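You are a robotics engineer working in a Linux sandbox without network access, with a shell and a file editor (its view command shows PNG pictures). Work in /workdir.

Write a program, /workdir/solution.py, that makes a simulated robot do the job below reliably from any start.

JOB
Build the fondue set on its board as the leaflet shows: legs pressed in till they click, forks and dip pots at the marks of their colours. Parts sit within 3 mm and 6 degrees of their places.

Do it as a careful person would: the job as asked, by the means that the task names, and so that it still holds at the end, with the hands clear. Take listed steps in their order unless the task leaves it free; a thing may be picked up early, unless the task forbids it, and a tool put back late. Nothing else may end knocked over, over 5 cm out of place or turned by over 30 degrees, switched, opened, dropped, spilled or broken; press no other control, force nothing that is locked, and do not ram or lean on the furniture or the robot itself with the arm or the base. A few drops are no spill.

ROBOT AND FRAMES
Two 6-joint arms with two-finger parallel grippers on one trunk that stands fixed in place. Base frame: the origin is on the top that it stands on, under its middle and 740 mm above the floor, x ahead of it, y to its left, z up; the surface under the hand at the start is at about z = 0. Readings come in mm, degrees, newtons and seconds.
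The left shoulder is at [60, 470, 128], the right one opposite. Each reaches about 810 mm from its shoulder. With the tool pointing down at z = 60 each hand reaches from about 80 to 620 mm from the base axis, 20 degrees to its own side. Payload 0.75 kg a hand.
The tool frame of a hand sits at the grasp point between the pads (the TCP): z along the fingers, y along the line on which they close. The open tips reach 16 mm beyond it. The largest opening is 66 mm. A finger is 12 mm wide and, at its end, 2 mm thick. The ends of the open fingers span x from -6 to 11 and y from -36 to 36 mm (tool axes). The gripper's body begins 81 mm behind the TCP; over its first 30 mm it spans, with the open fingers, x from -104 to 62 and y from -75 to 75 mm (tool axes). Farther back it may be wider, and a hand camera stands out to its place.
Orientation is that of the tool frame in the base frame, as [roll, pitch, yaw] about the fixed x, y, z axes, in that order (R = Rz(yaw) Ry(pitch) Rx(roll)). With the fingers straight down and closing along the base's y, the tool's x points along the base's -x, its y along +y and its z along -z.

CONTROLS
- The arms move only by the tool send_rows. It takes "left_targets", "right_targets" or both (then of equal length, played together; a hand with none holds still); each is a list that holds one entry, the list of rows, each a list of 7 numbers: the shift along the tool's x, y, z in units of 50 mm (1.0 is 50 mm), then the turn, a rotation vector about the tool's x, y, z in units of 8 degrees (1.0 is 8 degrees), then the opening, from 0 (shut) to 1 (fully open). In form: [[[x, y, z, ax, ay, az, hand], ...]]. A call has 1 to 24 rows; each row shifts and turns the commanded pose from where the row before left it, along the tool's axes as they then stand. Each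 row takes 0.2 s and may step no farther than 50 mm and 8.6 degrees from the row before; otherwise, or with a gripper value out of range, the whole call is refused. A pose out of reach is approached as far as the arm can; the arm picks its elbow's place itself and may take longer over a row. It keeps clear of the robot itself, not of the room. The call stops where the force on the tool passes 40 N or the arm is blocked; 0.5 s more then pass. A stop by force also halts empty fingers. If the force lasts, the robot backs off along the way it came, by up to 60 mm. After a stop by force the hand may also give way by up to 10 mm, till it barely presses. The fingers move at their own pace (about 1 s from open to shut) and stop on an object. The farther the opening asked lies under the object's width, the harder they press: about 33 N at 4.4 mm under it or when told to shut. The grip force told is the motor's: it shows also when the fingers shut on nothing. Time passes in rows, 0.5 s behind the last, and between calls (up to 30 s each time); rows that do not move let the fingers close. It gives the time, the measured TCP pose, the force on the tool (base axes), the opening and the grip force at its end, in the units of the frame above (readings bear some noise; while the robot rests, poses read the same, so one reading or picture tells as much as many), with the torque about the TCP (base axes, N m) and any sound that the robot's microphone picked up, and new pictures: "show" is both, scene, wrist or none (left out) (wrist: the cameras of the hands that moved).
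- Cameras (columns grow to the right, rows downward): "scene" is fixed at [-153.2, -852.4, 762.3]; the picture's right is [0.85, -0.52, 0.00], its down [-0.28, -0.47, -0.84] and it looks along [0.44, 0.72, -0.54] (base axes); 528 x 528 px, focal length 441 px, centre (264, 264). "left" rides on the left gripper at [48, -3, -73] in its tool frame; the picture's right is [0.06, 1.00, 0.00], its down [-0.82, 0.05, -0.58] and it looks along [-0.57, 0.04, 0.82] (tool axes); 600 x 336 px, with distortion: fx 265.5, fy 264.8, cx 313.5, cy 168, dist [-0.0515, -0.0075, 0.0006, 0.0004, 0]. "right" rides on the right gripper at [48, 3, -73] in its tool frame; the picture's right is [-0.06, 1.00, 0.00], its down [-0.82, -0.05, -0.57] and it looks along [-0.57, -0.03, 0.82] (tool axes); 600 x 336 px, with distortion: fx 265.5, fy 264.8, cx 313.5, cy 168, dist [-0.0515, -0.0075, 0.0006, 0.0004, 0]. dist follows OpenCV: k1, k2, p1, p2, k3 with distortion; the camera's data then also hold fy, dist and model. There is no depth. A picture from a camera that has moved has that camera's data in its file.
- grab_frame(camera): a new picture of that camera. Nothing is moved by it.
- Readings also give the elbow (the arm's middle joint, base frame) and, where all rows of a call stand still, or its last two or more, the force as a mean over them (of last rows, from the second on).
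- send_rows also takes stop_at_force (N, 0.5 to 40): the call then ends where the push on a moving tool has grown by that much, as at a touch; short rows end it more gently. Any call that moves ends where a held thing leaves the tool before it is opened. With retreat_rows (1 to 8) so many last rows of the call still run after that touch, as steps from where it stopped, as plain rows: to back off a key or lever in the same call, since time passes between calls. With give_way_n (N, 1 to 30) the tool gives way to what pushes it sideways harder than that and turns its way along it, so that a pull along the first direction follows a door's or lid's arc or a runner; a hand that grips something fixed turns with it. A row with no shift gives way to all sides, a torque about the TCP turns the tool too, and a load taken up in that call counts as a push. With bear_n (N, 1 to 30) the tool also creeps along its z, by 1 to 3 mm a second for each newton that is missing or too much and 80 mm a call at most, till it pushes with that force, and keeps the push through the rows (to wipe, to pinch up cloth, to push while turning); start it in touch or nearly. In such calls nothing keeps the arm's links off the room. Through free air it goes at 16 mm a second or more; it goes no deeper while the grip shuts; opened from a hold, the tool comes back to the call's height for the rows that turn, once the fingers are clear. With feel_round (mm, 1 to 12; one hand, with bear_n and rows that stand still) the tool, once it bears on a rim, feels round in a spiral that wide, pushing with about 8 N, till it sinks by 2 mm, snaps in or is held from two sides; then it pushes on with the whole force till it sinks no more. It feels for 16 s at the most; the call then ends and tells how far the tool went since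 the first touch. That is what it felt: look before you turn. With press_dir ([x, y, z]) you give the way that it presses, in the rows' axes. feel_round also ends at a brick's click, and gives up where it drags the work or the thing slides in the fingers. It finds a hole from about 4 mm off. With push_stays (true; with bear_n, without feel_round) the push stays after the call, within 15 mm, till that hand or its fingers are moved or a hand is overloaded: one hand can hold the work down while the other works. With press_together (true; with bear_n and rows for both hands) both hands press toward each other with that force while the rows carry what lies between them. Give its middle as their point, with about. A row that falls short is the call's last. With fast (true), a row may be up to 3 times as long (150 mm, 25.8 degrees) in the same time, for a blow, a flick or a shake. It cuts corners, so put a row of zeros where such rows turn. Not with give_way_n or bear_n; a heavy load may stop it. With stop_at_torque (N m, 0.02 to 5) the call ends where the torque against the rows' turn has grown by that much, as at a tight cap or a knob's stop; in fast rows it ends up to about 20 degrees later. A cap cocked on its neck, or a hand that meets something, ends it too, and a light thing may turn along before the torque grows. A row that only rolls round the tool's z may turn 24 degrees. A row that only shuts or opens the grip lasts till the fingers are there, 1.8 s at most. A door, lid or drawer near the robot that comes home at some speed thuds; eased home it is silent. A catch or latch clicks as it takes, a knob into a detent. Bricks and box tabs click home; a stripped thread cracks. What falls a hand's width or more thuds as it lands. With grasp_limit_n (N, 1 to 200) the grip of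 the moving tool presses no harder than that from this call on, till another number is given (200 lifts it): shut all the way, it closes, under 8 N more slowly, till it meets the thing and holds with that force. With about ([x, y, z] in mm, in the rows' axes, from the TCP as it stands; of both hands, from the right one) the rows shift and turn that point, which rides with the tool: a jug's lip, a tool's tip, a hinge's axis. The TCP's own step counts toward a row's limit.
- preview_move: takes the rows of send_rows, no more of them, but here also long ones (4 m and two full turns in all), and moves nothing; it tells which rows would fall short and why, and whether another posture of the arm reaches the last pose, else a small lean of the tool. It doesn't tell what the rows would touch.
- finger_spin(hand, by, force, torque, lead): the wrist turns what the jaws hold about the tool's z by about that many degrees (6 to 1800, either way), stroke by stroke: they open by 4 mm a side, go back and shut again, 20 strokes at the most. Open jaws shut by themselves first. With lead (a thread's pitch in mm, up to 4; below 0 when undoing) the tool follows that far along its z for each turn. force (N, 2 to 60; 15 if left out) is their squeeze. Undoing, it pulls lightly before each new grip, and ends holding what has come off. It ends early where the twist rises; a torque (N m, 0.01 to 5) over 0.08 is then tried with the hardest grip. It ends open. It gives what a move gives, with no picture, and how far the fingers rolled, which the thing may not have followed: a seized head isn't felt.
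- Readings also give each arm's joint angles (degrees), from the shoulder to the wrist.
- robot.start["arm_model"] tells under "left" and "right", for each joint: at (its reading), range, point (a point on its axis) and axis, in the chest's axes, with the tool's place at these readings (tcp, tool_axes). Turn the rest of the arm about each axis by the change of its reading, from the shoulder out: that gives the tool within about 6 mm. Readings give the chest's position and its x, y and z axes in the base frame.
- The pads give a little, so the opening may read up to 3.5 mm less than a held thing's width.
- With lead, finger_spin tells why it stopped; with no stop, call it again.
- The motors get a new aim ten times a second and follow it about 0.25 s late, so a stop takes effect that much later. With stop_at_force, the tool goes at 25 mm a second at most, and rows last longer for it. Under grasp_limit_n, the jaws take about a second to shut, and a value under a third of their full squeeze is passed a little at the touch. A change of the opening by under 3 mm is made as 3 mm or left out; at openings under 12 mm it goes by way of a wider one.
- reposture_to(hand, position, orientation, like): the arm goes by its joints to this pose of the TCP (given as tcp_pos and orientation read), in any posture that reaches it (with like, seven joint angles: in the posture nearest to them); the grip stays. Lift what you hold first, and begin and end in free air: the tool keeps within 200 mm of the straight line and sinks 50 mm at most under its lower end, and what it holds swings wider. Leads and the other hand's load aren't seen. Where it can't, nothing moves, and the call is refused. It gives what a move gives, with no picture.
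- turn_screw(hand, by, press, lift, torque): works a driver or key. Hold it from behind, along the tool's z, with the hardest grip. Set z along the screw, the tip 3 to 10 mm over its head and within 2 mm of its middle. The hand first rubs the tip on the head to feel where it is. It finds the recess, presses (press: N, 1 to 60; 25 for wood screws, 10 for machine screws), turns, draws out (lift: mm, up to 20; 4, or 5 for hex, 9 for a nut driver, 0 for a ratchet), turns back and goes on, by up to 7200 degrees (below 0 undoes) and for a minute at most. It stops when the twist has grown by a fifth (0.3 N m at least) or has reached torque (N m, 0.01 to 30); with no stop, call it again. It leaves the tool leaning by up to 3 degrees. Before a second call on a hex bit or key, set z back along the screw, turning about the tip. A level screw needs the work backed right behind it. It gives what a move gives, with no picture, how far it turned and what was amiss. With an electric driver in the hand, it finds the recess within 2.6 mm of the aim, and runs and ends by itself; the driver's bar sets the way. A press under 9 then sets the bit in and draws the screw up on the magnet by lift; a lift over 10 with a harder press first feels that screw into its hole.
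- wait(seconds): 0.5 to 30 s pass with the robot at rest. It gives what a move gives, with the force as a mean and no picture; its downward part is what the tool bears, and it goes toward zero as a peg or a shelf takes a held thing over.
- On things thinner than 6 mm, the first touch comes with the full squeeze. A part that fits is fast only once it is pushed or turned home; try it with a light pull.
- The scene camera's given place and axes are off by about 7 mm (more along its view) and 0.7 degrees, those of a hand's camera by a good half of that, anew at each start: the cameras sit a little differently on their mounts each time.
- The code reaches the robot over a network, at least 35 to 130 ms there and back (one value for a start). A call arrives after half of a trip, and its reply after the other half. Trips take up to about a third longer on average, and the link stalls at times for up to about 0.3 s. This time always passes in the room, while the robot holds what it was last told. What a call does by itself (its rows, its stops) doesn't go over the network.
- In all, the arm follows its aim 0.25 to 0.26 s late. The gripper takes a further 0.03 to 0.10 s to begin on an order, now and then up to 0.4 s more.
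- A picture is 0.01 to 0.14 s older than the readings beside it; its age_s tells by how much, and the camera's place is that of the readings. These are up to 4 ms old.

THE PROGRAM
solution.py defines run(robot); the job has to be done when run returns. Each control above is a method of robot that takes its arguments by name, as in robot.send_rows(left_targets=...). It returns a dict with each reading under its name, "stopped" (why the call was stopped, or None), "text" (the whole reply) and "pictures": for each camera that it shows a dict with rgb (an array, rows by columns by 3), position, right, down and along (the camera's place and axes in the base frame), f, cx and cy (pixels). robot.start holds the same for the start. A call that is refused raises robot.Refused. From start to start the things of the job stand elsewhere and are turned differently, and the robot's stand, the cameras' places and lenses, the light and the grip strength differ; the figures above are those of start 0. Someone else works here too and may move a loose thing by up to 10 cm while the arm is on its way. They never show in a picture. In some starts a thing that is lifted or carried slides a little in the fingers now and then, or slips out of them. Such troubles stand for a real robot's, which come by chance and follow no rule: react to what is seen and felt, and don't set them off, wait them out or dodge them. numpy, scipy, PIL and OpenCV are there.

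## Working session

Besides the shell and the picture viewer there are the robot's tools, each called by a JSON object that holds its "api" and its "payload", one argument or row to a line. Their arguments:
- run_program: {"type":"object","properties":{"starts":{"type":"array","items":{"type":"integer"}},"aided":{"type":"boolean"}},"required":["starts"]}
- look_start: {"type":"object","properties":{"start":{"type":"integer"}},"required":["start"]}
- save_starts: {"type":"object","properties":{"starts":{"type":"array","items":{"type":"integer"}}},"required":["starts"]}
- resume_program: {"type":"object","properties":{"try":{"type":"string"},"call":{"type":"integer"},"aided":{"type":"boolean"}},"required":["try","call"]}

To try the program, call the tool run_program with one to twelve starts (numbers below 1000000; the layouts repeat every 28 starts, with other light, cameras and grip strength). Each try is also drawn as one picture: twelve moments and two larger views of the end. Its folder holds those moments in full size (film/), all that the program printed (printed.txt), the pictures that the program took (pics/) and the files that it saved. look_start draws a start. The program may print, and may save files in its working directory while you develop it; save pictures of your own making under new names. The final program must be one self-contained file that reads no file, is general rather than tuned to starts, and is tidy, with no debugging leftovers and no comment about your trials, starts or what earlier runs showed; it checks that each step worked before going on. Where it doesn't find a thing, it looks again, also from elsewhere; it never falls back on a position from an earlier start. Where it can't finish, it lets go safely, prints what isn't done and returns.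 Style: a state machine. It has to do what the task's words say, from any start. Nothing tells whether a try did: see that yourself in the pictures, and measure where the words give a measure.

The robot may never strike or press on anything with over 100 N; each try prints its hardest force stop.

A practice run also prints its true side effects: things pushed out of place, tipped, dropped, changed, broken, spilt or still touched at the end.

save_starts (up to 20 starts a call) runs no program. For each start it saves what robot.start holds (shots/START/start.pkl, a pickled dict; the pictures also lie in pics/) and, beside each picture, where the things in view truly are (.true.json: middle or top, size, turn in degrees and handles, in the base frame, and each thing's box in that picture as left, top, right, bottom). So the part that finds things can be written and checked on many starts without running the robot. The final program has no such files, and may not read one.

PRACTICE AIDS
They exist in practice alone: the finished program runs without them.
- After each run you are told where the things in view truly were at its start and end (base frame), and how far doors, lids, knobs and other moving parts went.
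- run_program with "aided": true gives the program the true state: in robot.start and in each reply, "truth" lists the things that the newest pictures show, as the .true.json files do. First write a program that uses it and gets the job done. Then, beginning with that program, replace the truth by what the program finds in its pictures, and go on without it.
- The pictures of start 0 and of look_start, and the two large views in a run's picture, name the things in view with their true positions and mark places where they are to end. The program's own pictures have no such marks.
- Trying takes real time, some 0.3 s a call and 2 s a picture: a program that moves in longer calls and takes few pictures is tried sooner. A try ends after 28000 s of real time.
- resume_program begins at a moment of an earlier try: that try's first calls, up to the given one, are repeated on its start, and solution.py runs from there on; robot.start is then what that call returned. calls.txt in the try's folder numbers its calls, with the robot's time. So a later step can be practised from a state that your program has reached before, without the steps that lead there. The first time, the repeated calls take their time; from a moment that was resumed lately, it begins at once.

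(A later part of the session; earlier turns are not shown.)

View /workdir/tmp/m4.png

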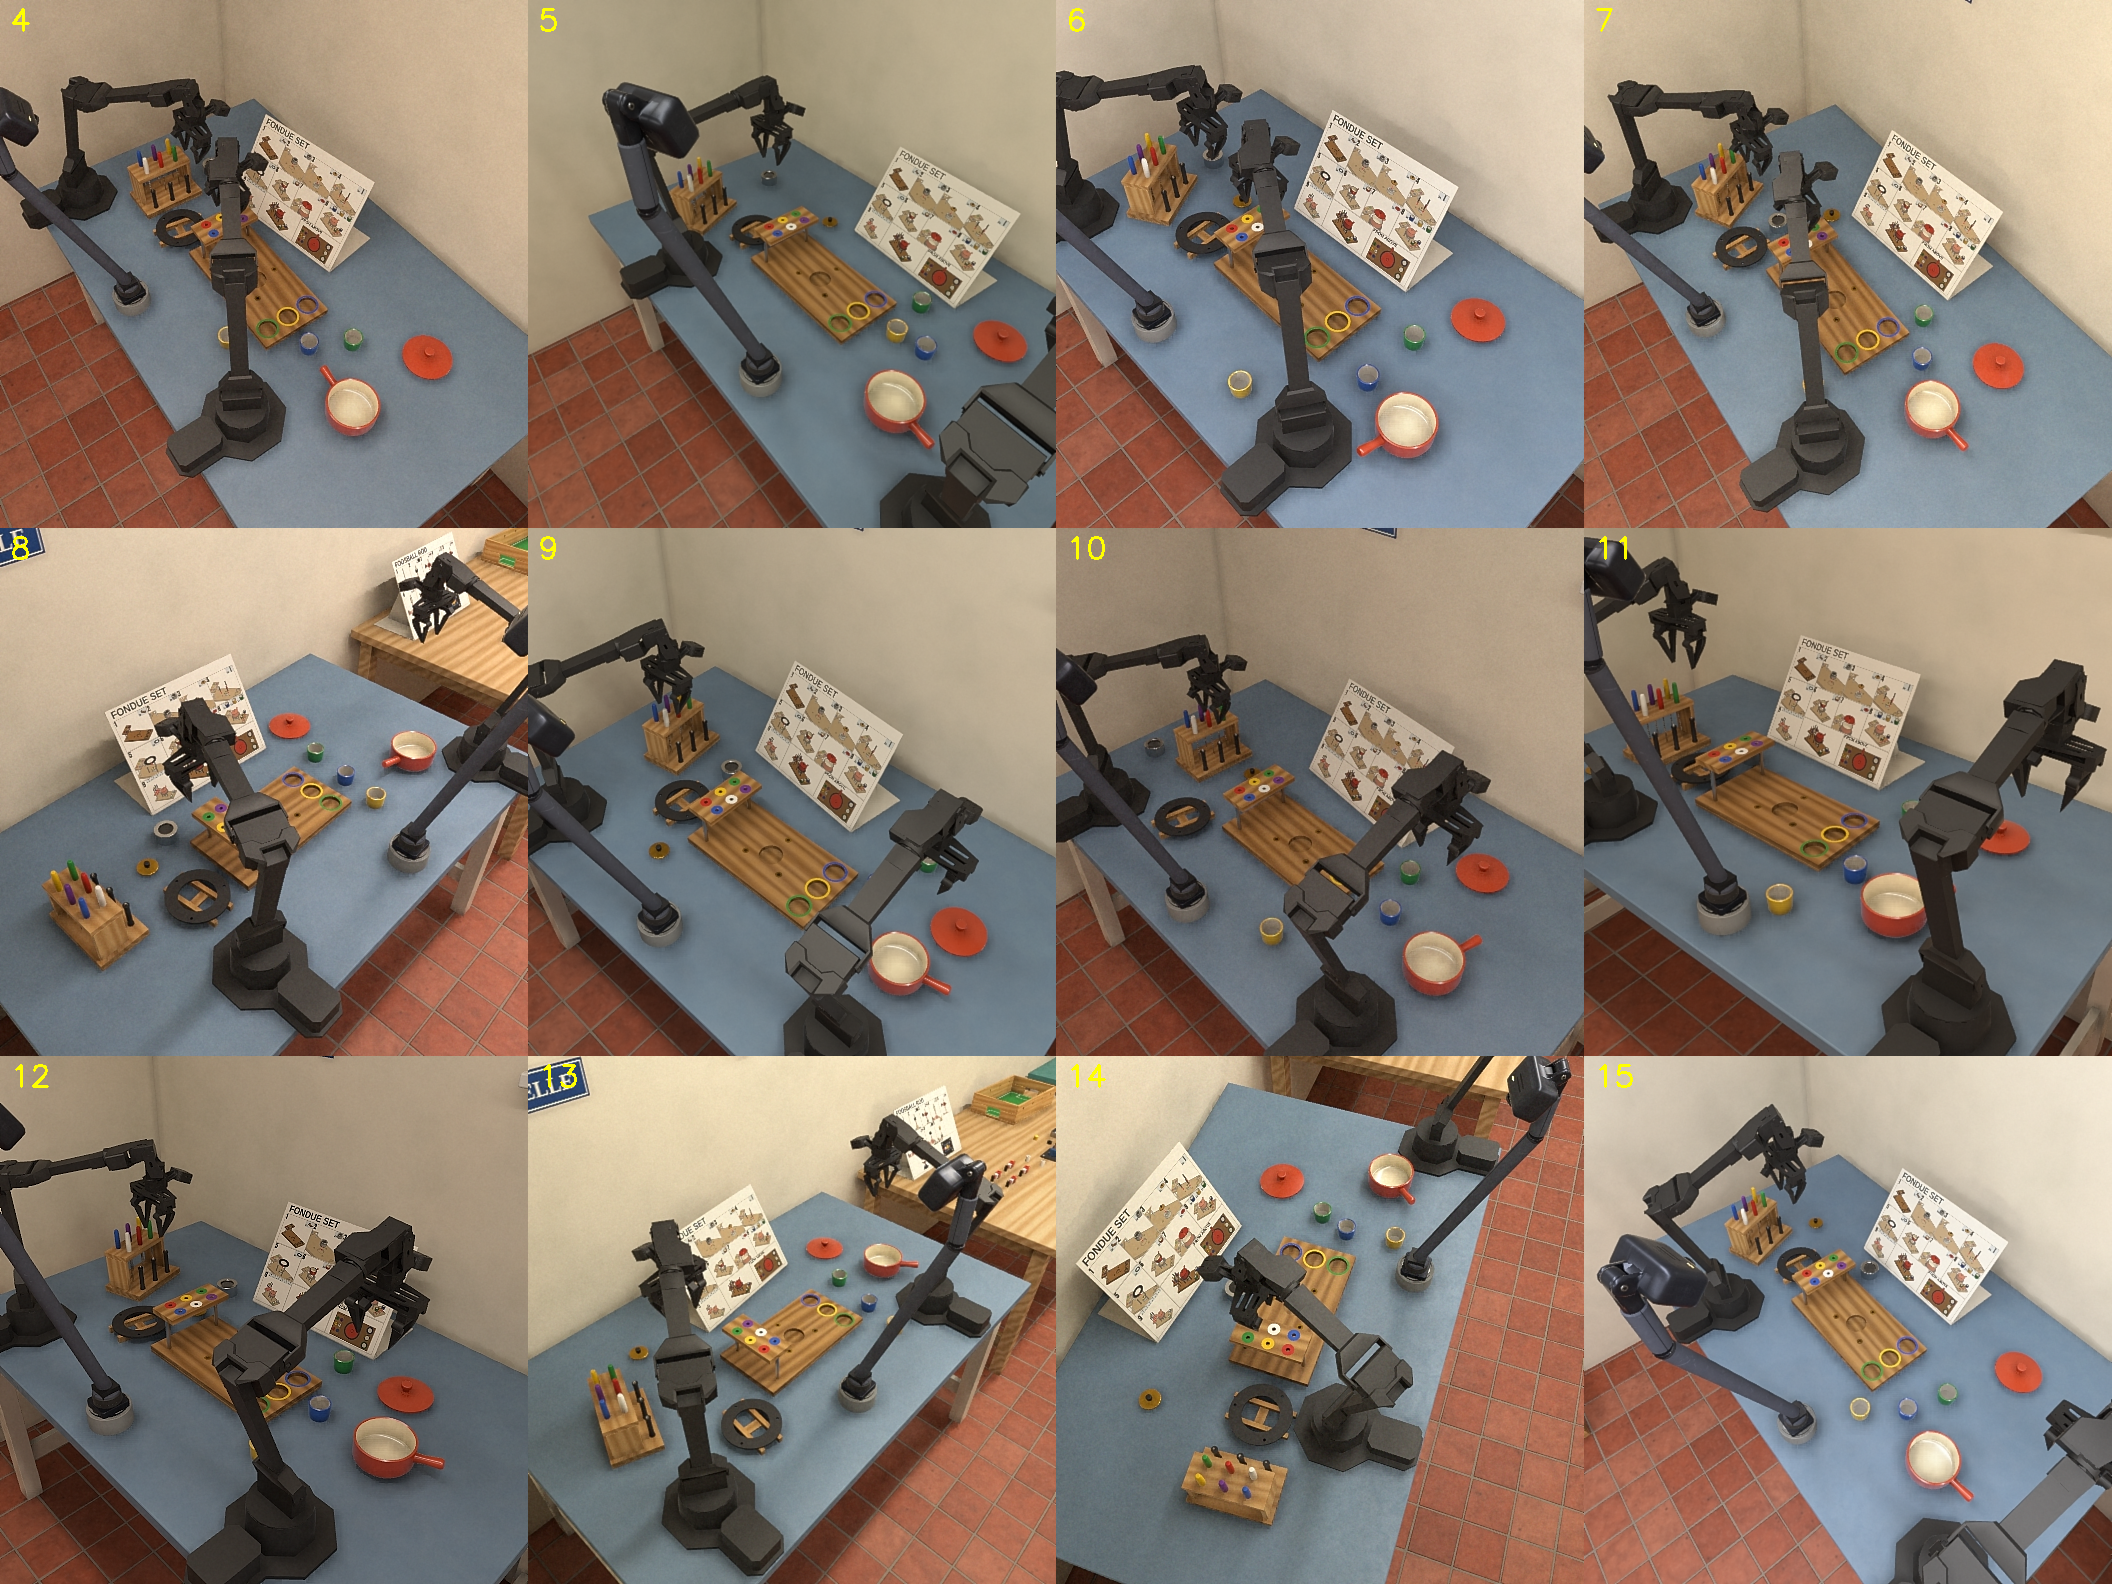

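View /workdir/tmp/m16.png

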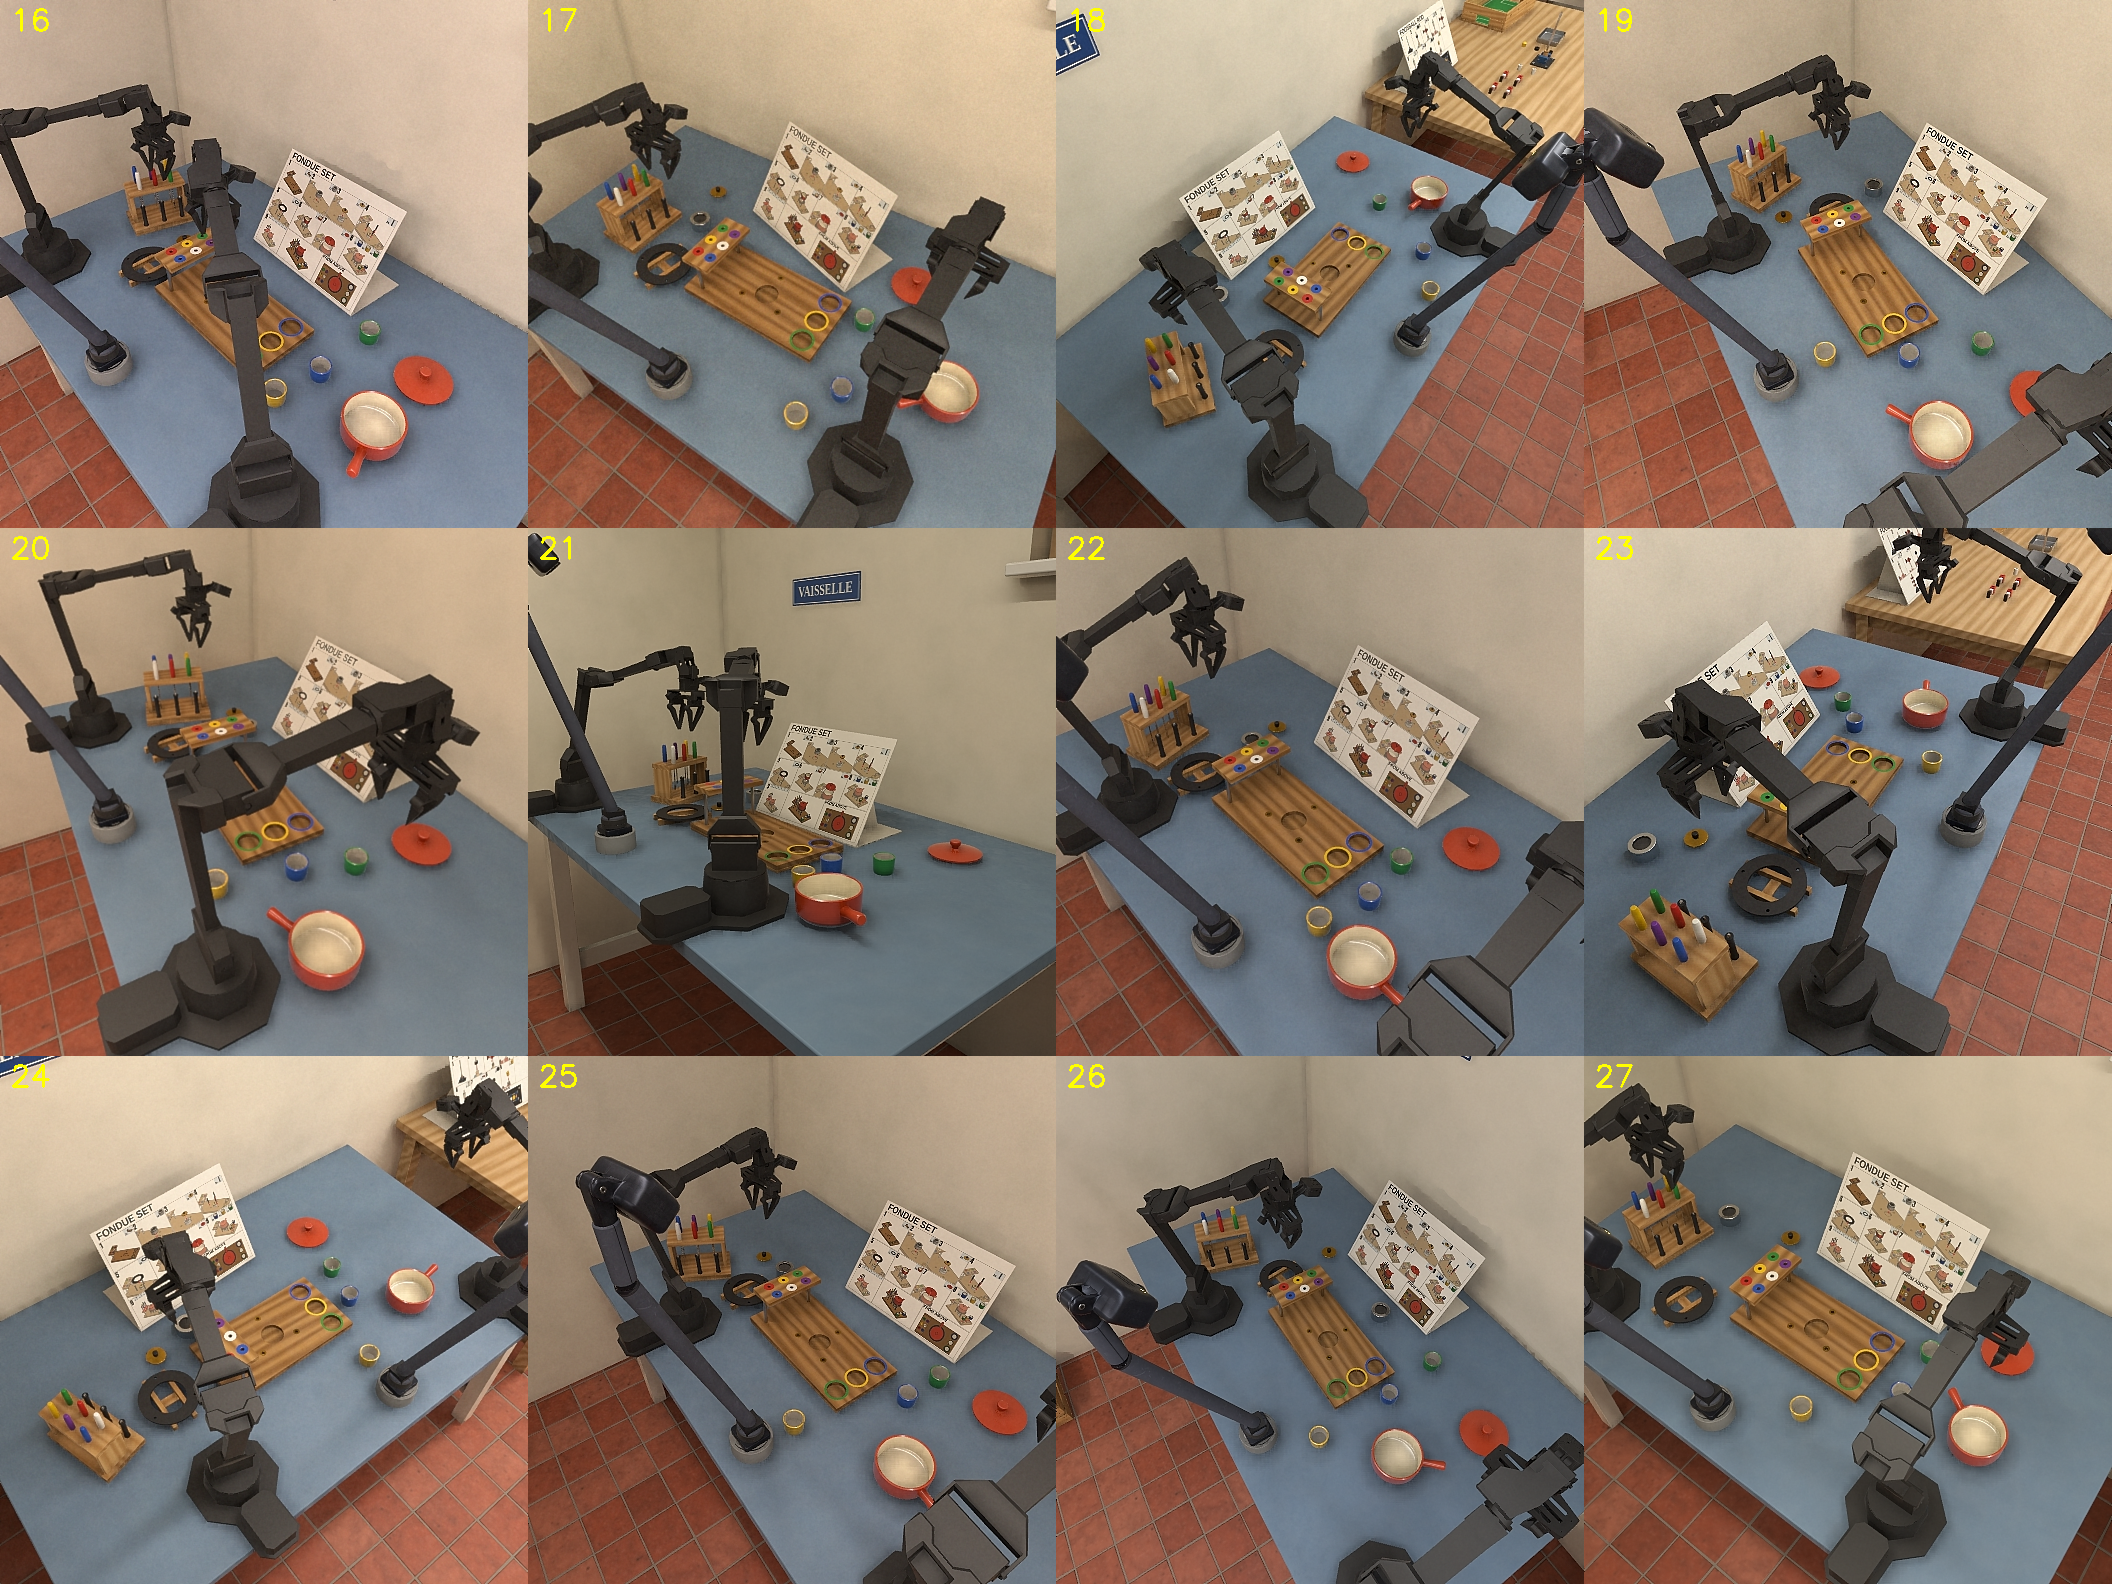

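```bash
cd /workdir; cat > tmp/g.py <<'E'
import pickle, numpy as np
def ray(p,u,v,z):
    d=p['along']+p['right']*(u-p['cx'])/p['f']+p['down']*(v-p['cy'])/p['f']
    return p['position']+d*(z-p['position'][2])/d[2]
s=pickle.load(open('shots/9/start.pkl','rb'));p=s['pictures']['scene']
for u,v in [(756-528,739-528),(853-528,831-528),(899-528,803-528)]: print(ray(p,u,v,0))
for u,v in [(688-528,843-528),(811-528,926-528),(858-528,875-528),(770-528,852-528)]: print(ray(p,u,v,15))
print(ray(p,660-528,930-528,0))
E
python3 tmp/g.py
mkdir -p dev; cat > dev/base.py <<'E'
import numpy as np, cv2, pickle
from scipy.spatial.transform import Rotation as Rot
def rpy(o): return Rot.from_euler('xyz',o,degrees=True).as_matrix()
def down(yaw=0,pitch=0):
    return Rot.from_euler('z',yaw,degrees=True).as_matrix()@Rot.from_euler('y',-pitch,degrees=True).as_matrix()@np.diag([-1.,1,-1])
class Arm:
    def __init__(s,robot,side):
        s.robot=robot;s.side=side;s.r=robot.start;s.grip=1.0
        s.cp,s.cR=s.pose()
        s.log=[]
    def pose(s):
        return np.array(s.r[s.side+'_tcp_pos'],float),rpy(s.r[s.side+'_orientation'])
    def rows(s,p0,R0,p,R,grip,step=40,n=None):
        rv=Rot.from_matrix(R0.T@R).as_rotvec()
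        if n is None: n=int(max(1,np.ceil(np.linalg.norm(p-p0)/step),np.ceil(np.degrees(np.linalg.norm(rv))/8)))
        out=[];Rc=R0
        for i in range(n):
            out.append([*(Rc.T@(p-p0)/n/50),*(np.degrees(rv)/n/8),grip]);Rc=Rc@Rot.from_rotvec(rv/n).as_matrix()
        return [[float(x) for x in r] for r in out]
    def send(s,rows,**k):
        s.r=s.robot.send_rows(**{s.side+'_targets':[rows]},**k)
        s.log.append((rows,k,s.r));return s.r
    def go(s,p,R,grip=None,step=40,n=None,still=1,frm='meas',**k):
        if grip is not None: s.grip=grip
        p=np.array(p,float)
        p0,R0=s.pose() if frm=='meas' else (s.cp,s.cR)
        rows=s.rows(p0,R0,p,R,s.grip,step,n)+[[0,0,0,0,0,0,s.grip]]*still
        while len(rows)>24:
            s.send(rows[:24]);rows=rows[24:]
        r=s.send(rows,**k);s.cp,s.cR=p,R
        q,Q=s.pose()
        print(s.side,'t',r['t'],'want',p.round(1),'err',(q-p).round(1),'rot',np.degrees(Rot.from_matrix(Q@R.T).as_rotvec()).round(2),'F',r[s.side+'_force'],r['stopped'])
        return r
E
cat dev/base.py > solution.py; cat >> solution.py <<'E'
def run(robot):
    L=Arm(robot,'left');R=Arm(robot,'right')
    print(robot.start.keys()); print(robot.start.get('truth'))
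    print([a for a in dir(robot) if not a.startswith('_')])
    for i in range(3):
        r=L.send([[0,0,0,0,0,0,1]]*2); print(r['left_tcp_pos'],r['left_orientation'])
    print(r['text']); print(r.keys())
    L.go([400,120,300],down(0,20),show='wrist')
    for i in range(3):
        r=L.send([[0,0,0,0,0,0,1]]*2); print(r['left_tcp_pos'],r['left_orientation'])
    for y in (130,40,-50):
        for z,x in ((230,500),(150,460)):
            L.go([x,y,z],down(0,25),show='wrist')
    L.go([330,60,300],down(0,-20),show='both')
    L.go([330,200,300],down(0,-20),show='both')
    L.go([330,260,300],down(0,-20),show='both')
    L.go([430,430,330],down(0,-20),show='both')
    pickle.dump(L.log,open('log.pkl','wb'))
E
```

```text
[616.94302938 295.25953258   0.        ]
[ 515.59108147 -157.54412391    0.        ]
[ 681.86695807 -191.86497765    0.        ]
[190.42833628 132.80966633  15.        ]
[ 209.97442531 -266.58447035   15.        ]
[ 398.32052491 -260.78065383   15.        ]
[308.40766866 -47.43795462  15.        ]
[-22.25442997  -2.89222281   0.        ]
```

{"api": "run_program", "payload": {
  "starts": [9],
  "aided": true
}}

```text
start 9: the program ran to its end; ended at 21 s after 17 calls; force stops 0; side effects: none; picture: runs/004_start9/film.png
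truly, at the start (base frame, mm): red fondue fork middle [452.0, 439.0, 106.0], turned -82.0 degrees; green fondue fork middle [502.0, 447.0, 106.0], turned -82.0 degrees; blue fondue fork middle [397.0, 472.0, 106.0], turned -82.0 degrees; white fondue fork middle [403.0, 432.0, 106.0], turned -82.0 degrees; purple fondue fork middle [446.0, 479.0, 106.0], turned -82.0 degrees; trivet ring middle [299.0, 262.0, 21.0], turned -92.0 degrees; spirit burner middle [474.0, 251.0, 18.0], turned -63.0 degrees; brass snuffer middle [145.0, 181.0, 12.0], turned 18.0 degrees; fondue pot middle [280.0, -498.0, 32.0], turned -174.0 degrees; fondue pot lid middle [458.0, -520.0, 20.0], turned 179.0 degrees; green dip pot middle [576.0, -357.0, 19.0], turned -102.0 degrees; yellow dip pot middle [169.0, -316.0, 19.0], turned -96.0 degrees; blue dip pot middle [427.0, -306.0, 19.0], turned -61.0 degrees; burner stand leg middle [399.0, 387.0, 53.0], turned -82.0 degrees; burner stand leg middle [459.0, 396.0, 53.0], turned -82.0 degrees; burner stand leg middle [518.0, 405.0, 53.0], turned -82.0 degrees
truly, at the end (base frame, mm): red fondue fork middle [452.0, 439.0, 106.0], turned -82.0 degrees; yellow fondue fork middle [496.0, 486.0, 106.0], turned -82.0 degrees; green fondue fork middle [502.0, 447.0, 106.0], turned -82.0 degrees; blue fondue fork middle [397.0, 472.0, 106.0], turned -82.0 degrees; white fondue fork middle [403.0, 432.0, 106.0], turned -82.0 degrees; purple fondue fork middle [446.0, 479.0, 106.0], turned -82.0 degrees; trivet ring middle [299.0, 262.0, 21.0], turned -92.0 degrees; spirit burner middle [474.0, 251.0, 18.0], turned -63.0 degrees; brass snuffer middle [145.0, 181.0, 12.0], turned 18.0 degrees; fondue pot middle [280.0, -498.0, 32.0], turned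 -174.0 degrees; fondue pot lid middle [458.0, -520.0, 20.0], turned 179.0 degrees; green dip pot middle [576.0, -357.0, 19.0], turned -102.0 degrees; yellow dip pot middle [169.0, -316.0, 19.0], turned -96.0 degrees; blue dip pot middle [427.0, -306.0, 19.0], turned -61.0 degrees; burner stand leg middle [399.0, 387.0, 53.0], turned -82.0 degrees; burner stand leg middle [459.0, 396.0, 53.0], turned -82.0 degrees
79.9]
left_force: [1.1, -0.7, 2.4]
left_mean force: [1.47, -0.55, 1.97]
left_ft_torque: [0.03, 0.2, 0.01]
left_finger_gap: 66.0
left_grasp_force: 0.0
left_joint angles: [31.1, -5.2, 0.0, 80.4, -0.1, 105.3, 31.0]
left_elbow: [86.9, 453.9, 432.0]
right_tcp_pos: [300.5, -470.0, 326.1]
right_orientation: [-179.9, -0.4, -179.8]
right_force: [-1.1, 0.4, -0.1]
right_mean force: [-0.83, -0.42, -0.68]
right_ft_torque: [0.05, 0.05, 0.04]
right_finger_gap: 66.0
right_grasp_force: 0.1
right_joint angles: [0.1, -19.2, 0.0, 90.8, -0.1, 108.9, -0.2]
right_elbow: [17.1, -470.0, 431.2]
left joints allow a turn about the tool's z of: [200.0, -140.0]
chest position: [0.1, 0.2, 128.0]
chest axes: [[1.0, 0.0, 0.0], [0.0, 1.0, 0.0], [0.0, 0.0, 1.0]]
dict_keys(['stopped', 'text', 't', 'left_tcp_pos', 'left_orientation', 'left_force', 'left_mean force', 'left_ft_torque', 'left_finger_gap', 'left_grasp_force', 'left_joint angles', 'left_elbow', 'right_tcp_pos', 'right_orientation', 'right_force', 'right_mean force', 'right_ft_torque', 'right_finger_gap', 'right_grasp_force', 'right_joint angles', 'right_elbow', "left joints allow a turn about the tool's z of", 'chest position', 'chest axes', 'truth', 'pictures'])
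left t 4.8 want [400. 120. 300.] err [-2.   2.8  0.9] rot [ 0.19  0.2  -0.03] F [-9.4, 13.7, -9.5] None
[398.1, 122.7, 301.1] [179.8, 19.9, 179.9]
[398.2, 122.5, 301.2] [179.8, 19.9, 179.9]
[398.2, 122.4, 301.3] [179.9, 19.9, 179.9]
left t 9.4 want [500. 130. 230.] err [-2.1 -1.4  0.7] rot [-0.36  0.1  -0.07] F [-5.8, 4.2, -0.9] None
left t 10.8 want [460. 130. 150.] err [  5.8  -1.3 -19.5] rot [1.56 1.39 0.2 ] F [13.1, -12.5, 0.6] None
left t 12.4 want [500.  40. 230.] err [-9.4 16.8  3.8] rot [-0.89 -1.4   0.17] F [-5.1, 7.6, -2.0] None
left t 13.9 want [460.  40. 150.] err [  1.3  -0.9 -22.2] rot [ 1.65  1.39 -0.26] F [9.0, -11.6, -0.7] None
left t 15.1 want [500. -50. 230.] err [-29.6  64.5 -48. ] rot [-0.63 -0.4   0.1 ] F [-6.8, 11.0, -0.8] None
left t 15.9 want [460. -50. 150.] err [ 9.6 63.4 31.4] rot [-0.63 -0.4  -0.1 ] F [1.7, -2.2, 3.5] None
left t 16.7 want [330.  60. 300.] err [ 129.7  -44.1 -118.8] rot [ -0.17 -42.6    0.09] F [-5.0, 5.1, -2.1] None
left t 19.0 want [330. 200. 300.] err [ 3.5  0.6 -5.2] rot [0.28 0.7  0.1 ] F [13.7, -11.0, 7.6] None
left t 20.2 want [330. 260. 300.] err [-0.2  1.6  3.1] rot [-0.09  0.3  -0.37] F [13.1, -9.2, 8.6] None
left t 21.4 want [430. 430. 330.] err [-60.2 -90.  -11.7] rot [-1.13 -1.3   0.2 ] F [-13.0, 3.6, -10.3] None
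```

```bash
cd /workdir; ls -R runs/004_start9 | head -70; cut -c1-300 runs/004_start9/printed.txt | head -20; cat runs/004_start9/calls.txt | cut -c1-200; python3 -c "
import pickle
L=pickle.load(open('runs/004_start9/log.pkl','rb'))
for rows,k,r in L:
    print(len(rows),r['t'],r['left_tcp_pos'],r['left_orientation'],r['left_joint angles'],[l for l in r['text'].split('\n') if not l.startswith(('left_','right_','chest','t:','left joints'))])
"
```

```text
runs/004_start9:
calls.txt
film
film.png
log.pkl
pics
printed.txt
solution.py

runs/004_start9/film:
00_0s.png
01_6s.png
02_6s.png
03_11s.png
04_16s.png
05_17s.png
06_17s.png
07_19s.png
08_20s.png
09_21s.png
10_21s.png
11_21s.png

runs/004_start9/pics:
000_left.json
000_left.png
000_right.json
000_right.png
000_scene.json
000_scene.png
004_left.json
004_left.png
009_left.json
009_left.png
010_left.json
010_left.png
012_left.json
012_left.png
013_left.json
013_left.png
014_left.json
014_left.png
015_left.json
015_left.png
017_left.json
017_left.png
017_scene.json
017_scene.png
018_left.json
018_left.png
018_scene.json
018_scene.png
019_left.json
019_left.png
019_scene.json
019_scene.png
020_left.json
020_left.png
020_scene.json
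020_scene.png
dict_keys(['stopped', 'text', 't', 'left_tcp_pos', 'left_orientation', 'left_force', 'left_ft_torque', 'left_finger_gap', 'left_grasp_force', 'left_joint angles', 'left_elbow', 'right_tcp_pos', 'right_orientation', 'right_force', 'right_ft_torque', 'right_finger_gap', 'right_grasp_force', 'right_joi
[{'name': 'red fondue fork', 'centre': [452.0, 439.0, 106.0], 'size': [15.0, 15.0, 160.0], 'yaw': -82.0, 'tilt': 0, 'foot_top_z': [26.0, 186.0]}, {'name': 'green fondue fork', 'centre': [502.0, 447.0, 106.0], 'size': [15.0, 15.0, 160.0], 'yaw': -82.0, 'tilt': 0, 'foot_top_z': [26.0, 186.0]}, {'name'
['Refused', 'start']
[334.5, 304.9, 309.1] [179.6, -0.3, 179.9]
[334.5, 304.8, 309.1] [179.6, -0.3, 179.9]
[334.5, 304.8, 309.0] [179.6, -0.3, 179.9]
t: 3.0
left_tcp_pos: [334.5, 304.8, 309.0]
left_orientation: [179.6, -0.3, 179.9]
left_force: [1.1, -0.7, 2.4]
left_mean force: [1.47, -0.55, 1.97]
left_ft_torque: [0.03, 0.2, 0.01]
left_finger_gap: 66.0
left_grasp_force: 0.0
left_joint angles: [31.1, -5.2, 0.0, 80.4, -0.1, 105.3, 31.0]
left_elbow: [86.9, 453.9, 432.0]
right_tcp_pos: [300.5, -470.0, 326.1]
right_orientation: [-179.9, -0.4, -179.8]
right_force: [-1.1, 0.4, -0.1]
right_mean force: [-0.83, -0.42, -0.68]
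1 1.0 s send_rows
2 2.0 s send_rows
3 3.0 s send_rows
4 4.8 s send_rows
5 5.8 s send_rows
6 6.8 s send_rows
7 7.8 s send_rows
8 9.4 s send_rows
9 10.8 s send_rows
10 12.4 s send_rows
11 13.9 s send_rows
12 15.1 s send_rows
13 15.9 s send_rows
14 16.7 s send_rows
15 19.0 s send_rows
16 20.2 s send_rows
17 21.4 s send_rows
2 1.0 [334.5, 304.9, 309.1] [179.6, -0.3, 179.9] [31.1, -5.2, 0.0, 80.4, -0.1, 105.3, 31.0] []
2 2.0 [334.5, 304.8, 309.1] [179.6, -0.3, 179.9] [31.1, -5.2, 0.0, 80.4, -0.1, 105.3, 31.0] []
2 3.0 [334.5, 304.8, 309.0] [179.6, -0.3, 179.9] [31.1, -5.2, 0.0, 80.4, -0.1, 105.3, 31.0] []
6 4.8 [398.0, 122.8, 300.9] [179.8, 19.8, 179.9] [52.1, 19.7, 0.0, 51.1, -15.7, 96.6, 48.5] []
2 5.8 [398.1, 122.7, 301.1] [179.8, 19.9, 179.9] [52.1, 19.7, 0.0, 51.1, -15.7, 96.6, 48.5] []
2 6.8 [398.2, 122.5, 301.2] [179.8, 19.9, 179.9] [52.1, 19.7, 0.0, 51.0, -15.7, 96.6, 48.5] []
2 7.8 [398.2, 122.4, 301.3] [179.9, 19.9, 179.9] [52.1, 19.8, 0.0, 51.0, -15.7, 96.6, 48.5] []
5 9.4 [497.9, 128.6, 230.7] [-179.6, 24.9, -179.9] [43.9, 28.3, 0.0, 52.5, -16.9, 80.9, 43.9] []
4 10.8 [465.8, 128.7, 130.5] [178.3, 23.6, 179.5] [46.8, 25.3, 0.0, 76.3, -20.0, 64.3, 53.1] []
5 12.4 [490.6, 56.8, 233.8] [-179.0, 26.4, -179.4] [50.2, 49.0, 0.0, 14.7, -19.6, 97.6, 44.6] ['left hand out of reach, approached as far as the arm can: row 4 (row 4: the arm is stretched; short by 22.0 mm and 0.0 degrees)']
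4 13.9 [461.3, 39.1, 127.8] [178.2, 23.6, 179.0] [53.6, 40.9, 0.0, 50.1, -20.2, 76.4, 55.5] []
5 15.1 [470.4, 14.5, 182.0] [-179.3, 25.4, -179.6] [54.4, 53.6, 0.0, 16.1, -20.1, 94.2, 50.2] ['left hand out of reach, approached as far as the arm can: row 2 (row 2: the arm is stretched; short by 32.0 mm and 0.0 degrees)']
3 15.9 [469.6, 13.4, 181.4] [-179.3, 25.4, -179.8] [54.5, 53.6, 0.0, 16.1, -20.1, 94.2, 50.2] ['left hand out of reach, approached as far as the arm can: row 1 (row 1: the arm is stretched; short by 37.0 mm and 0.0 degrees)']
7 16.7 [459.7, 15.9, 181.2] [-179.8, 22.6, -179.9] [54.5, 53.9, 0.0, 14.9, -18.2, 97.2, 50.0] ['left hand out of reach, approached as far as the arm can: row 1 (row 1: the arm is stretched; short by 20.0 mm and 5.0 degrees)']
8 19.0 [333.5, 200.6, 294.8] [179.7, -20.7, -179.8] [38.1, 18.4, 0.0, 54.7, 14.9, 122.9, 44.5] []
3 20.2 [329.8, 261.6, 303.1] [-179.9, -20.3, 179.6] [31.6, 9.5, 0.0, 65.8, 12.3, 121.7, 36.1] []
6 21.4 [369.8, 340.0, 318.3] [-178.8, -18.7, 179.8] [18.6, 9.8, 0.0, 61.9, 8.6, 125.5, 22.5] ['left hand out of reach, approached as far as the arm can: row 3 (row 3: joint 5 at its end (1 is at the shoulder); short by 29.0 mm and 0.0 degrees)']
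```

```bash
cd /workdir; cat > dev/mont.py <<'E'
import sys,cv2,numpy as np
# usage: mont.py out cols scale rot files...
out,cols,sc,rot=sys.argv[1],int(sys.argv[2]),float(sys.argv[3]),int(sys.argv[4])
ims=[]
for f in sys.argv[5:]:
    im=cv2.imread(f)
    if rot and im.shape[0]!=im.shape[1]: im=im[::-1,::-1]
    im=cv2.resize(im,None,fx=sc,fy=sc,interpolation=cv2.INTER_CUBIC if sc>=1 else cv2.INTER_AREA).copy()
    cv2.putText(im,f.split('/')[-1][:-4],(4,14),0,.45,(0,255,255),1)
    ims.append(im)
H=max(i.shape[0] for i in ims);W=max(i.shape[1] for i in ims)
ims=[np.pad(i,((0,H-i.shape[0]),(0,W-i.shape[1]),(0,0))) for i in ims]
while len(ims)%cols: ims.append(np.zeros_like(ims[0]))
cv2.imwrite(out,np.vstack([np.hstack(ims[j:j+cols]) for j in range(0,len(ims),cols)]))
E
P=runs/004_start9/pics; python3 dev/mont.py tmp/a.png 2 1.6 1 $P/004_left.png $P/009_left.png $P/010_left.png $P/012_left.png $P/013_left.png $P/014_left.png
```

```text
(no output)
```

View /workdir/tmp/a.png

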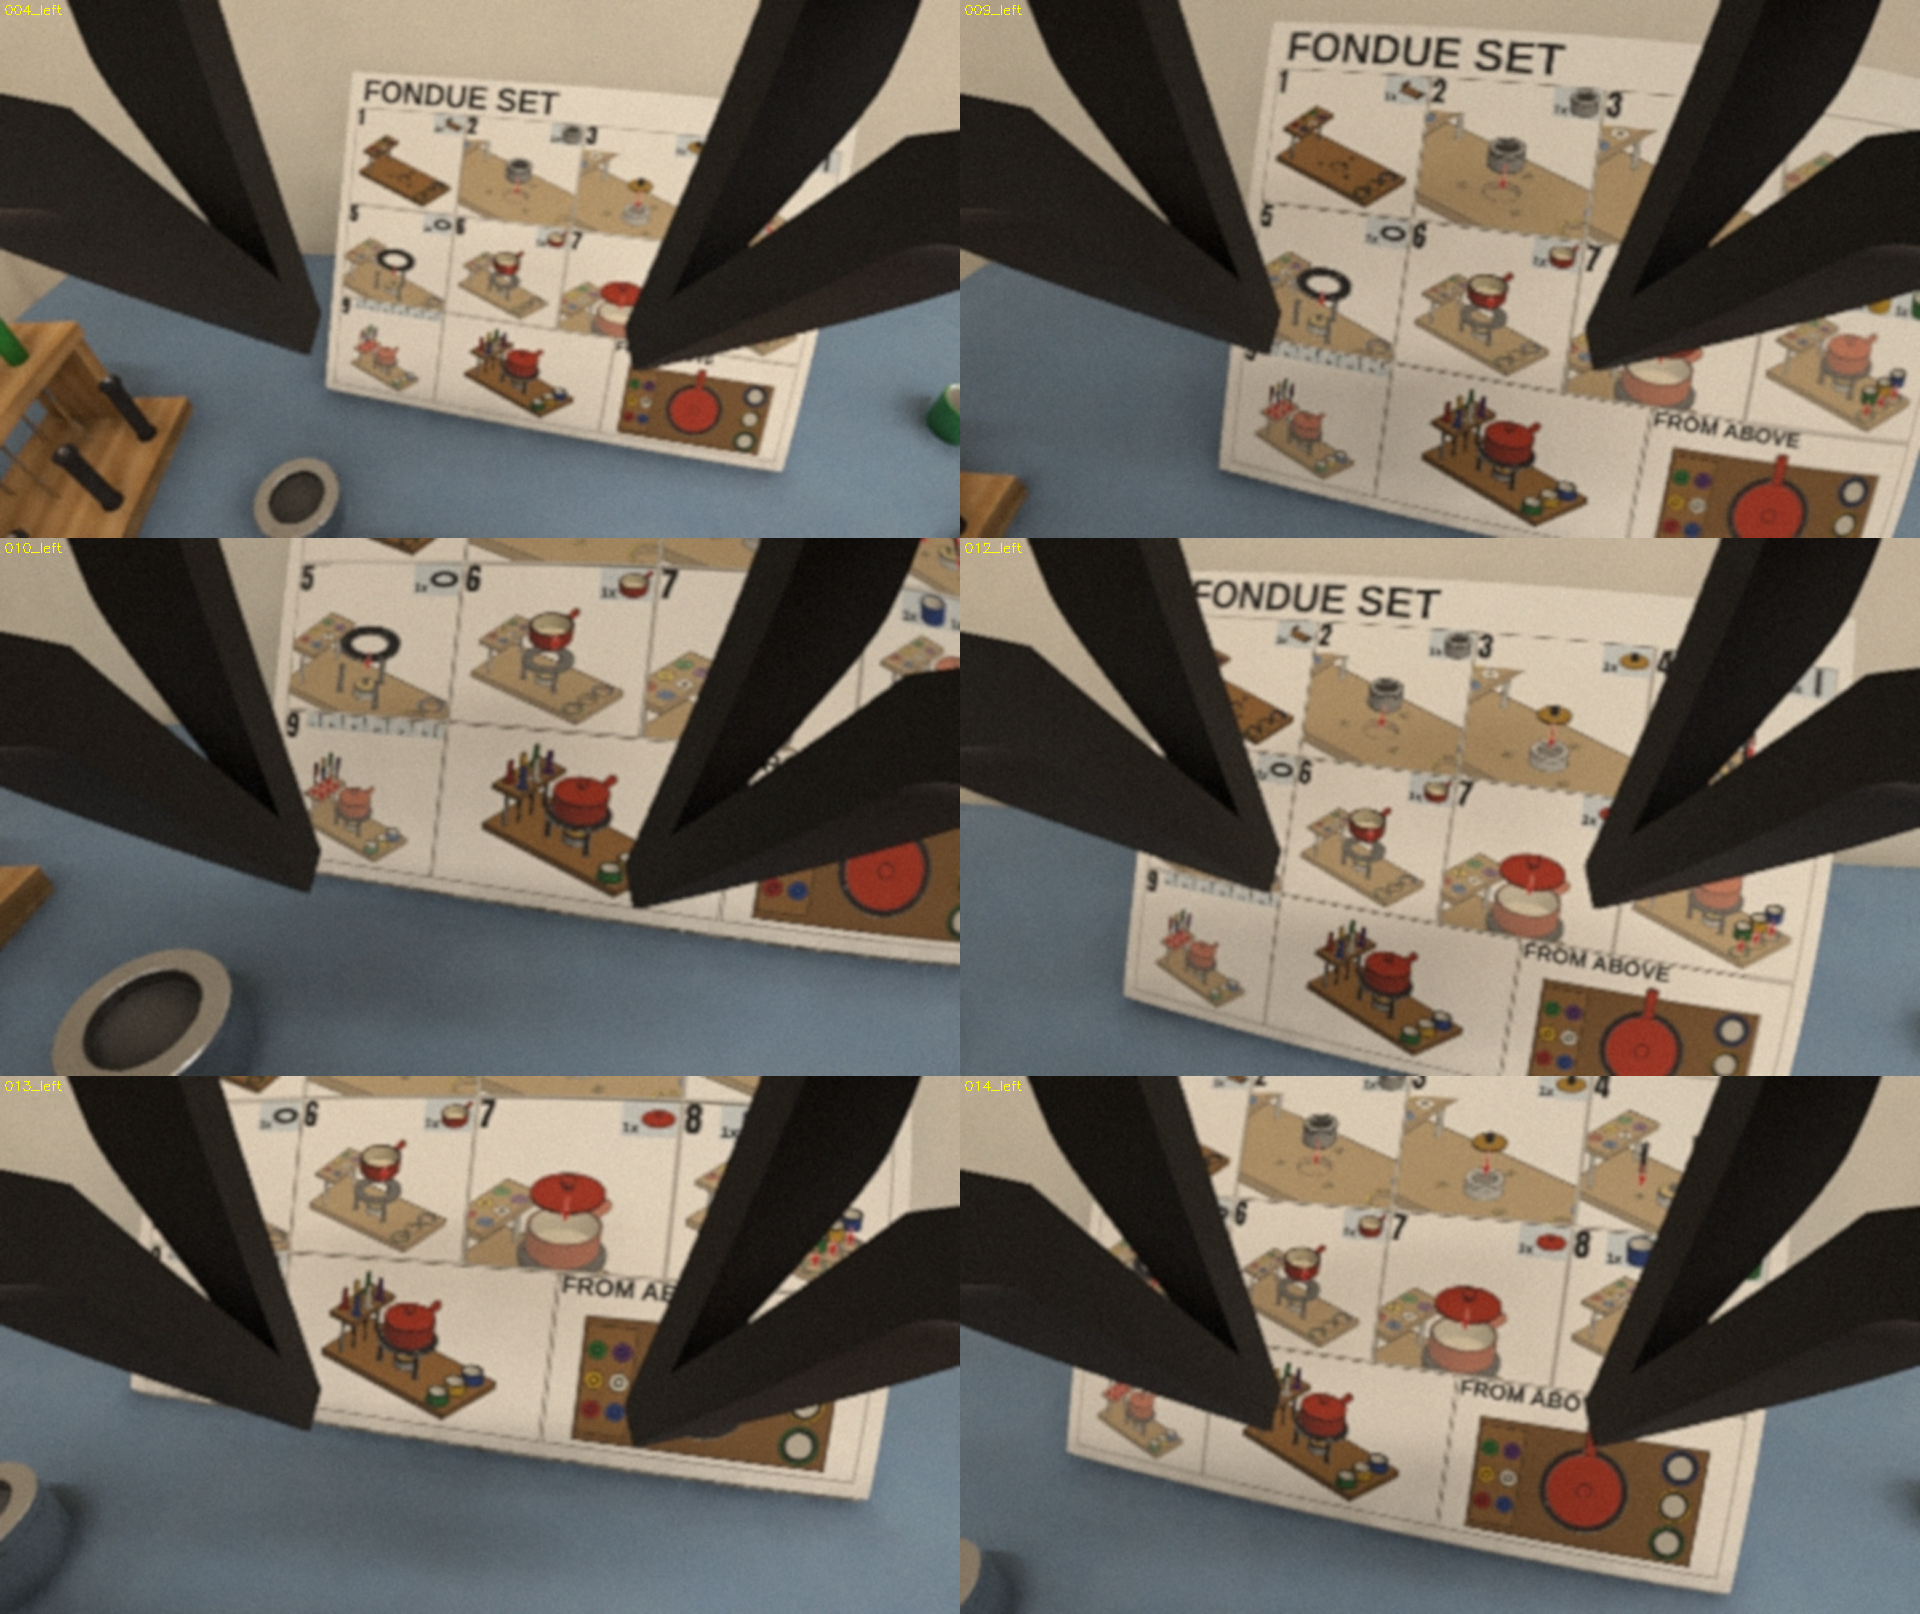

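```bash
cd /workdir; P=runs/004_start9/pics; python3 dev/mont.py tmp/a.png 2 1.5 1 $P/000_left.png $P/018_left.png $P/019_left.png $P/020_left.png; python3 dev/mont.py tmp/b.png 2 1.0 1 runs/004_start9/film/08_20s.png runs/004_start9/film/10_21s.png  runs/004_start9/film/11_21s.png; python3 -c "
import cv2
for f in ('film.png','film/10_21s.png'): print(cv2.imread('runs/004_start9/'+f).shape)"
```

```text
(1000, 1280, 3)
(400, 640, 3)
```

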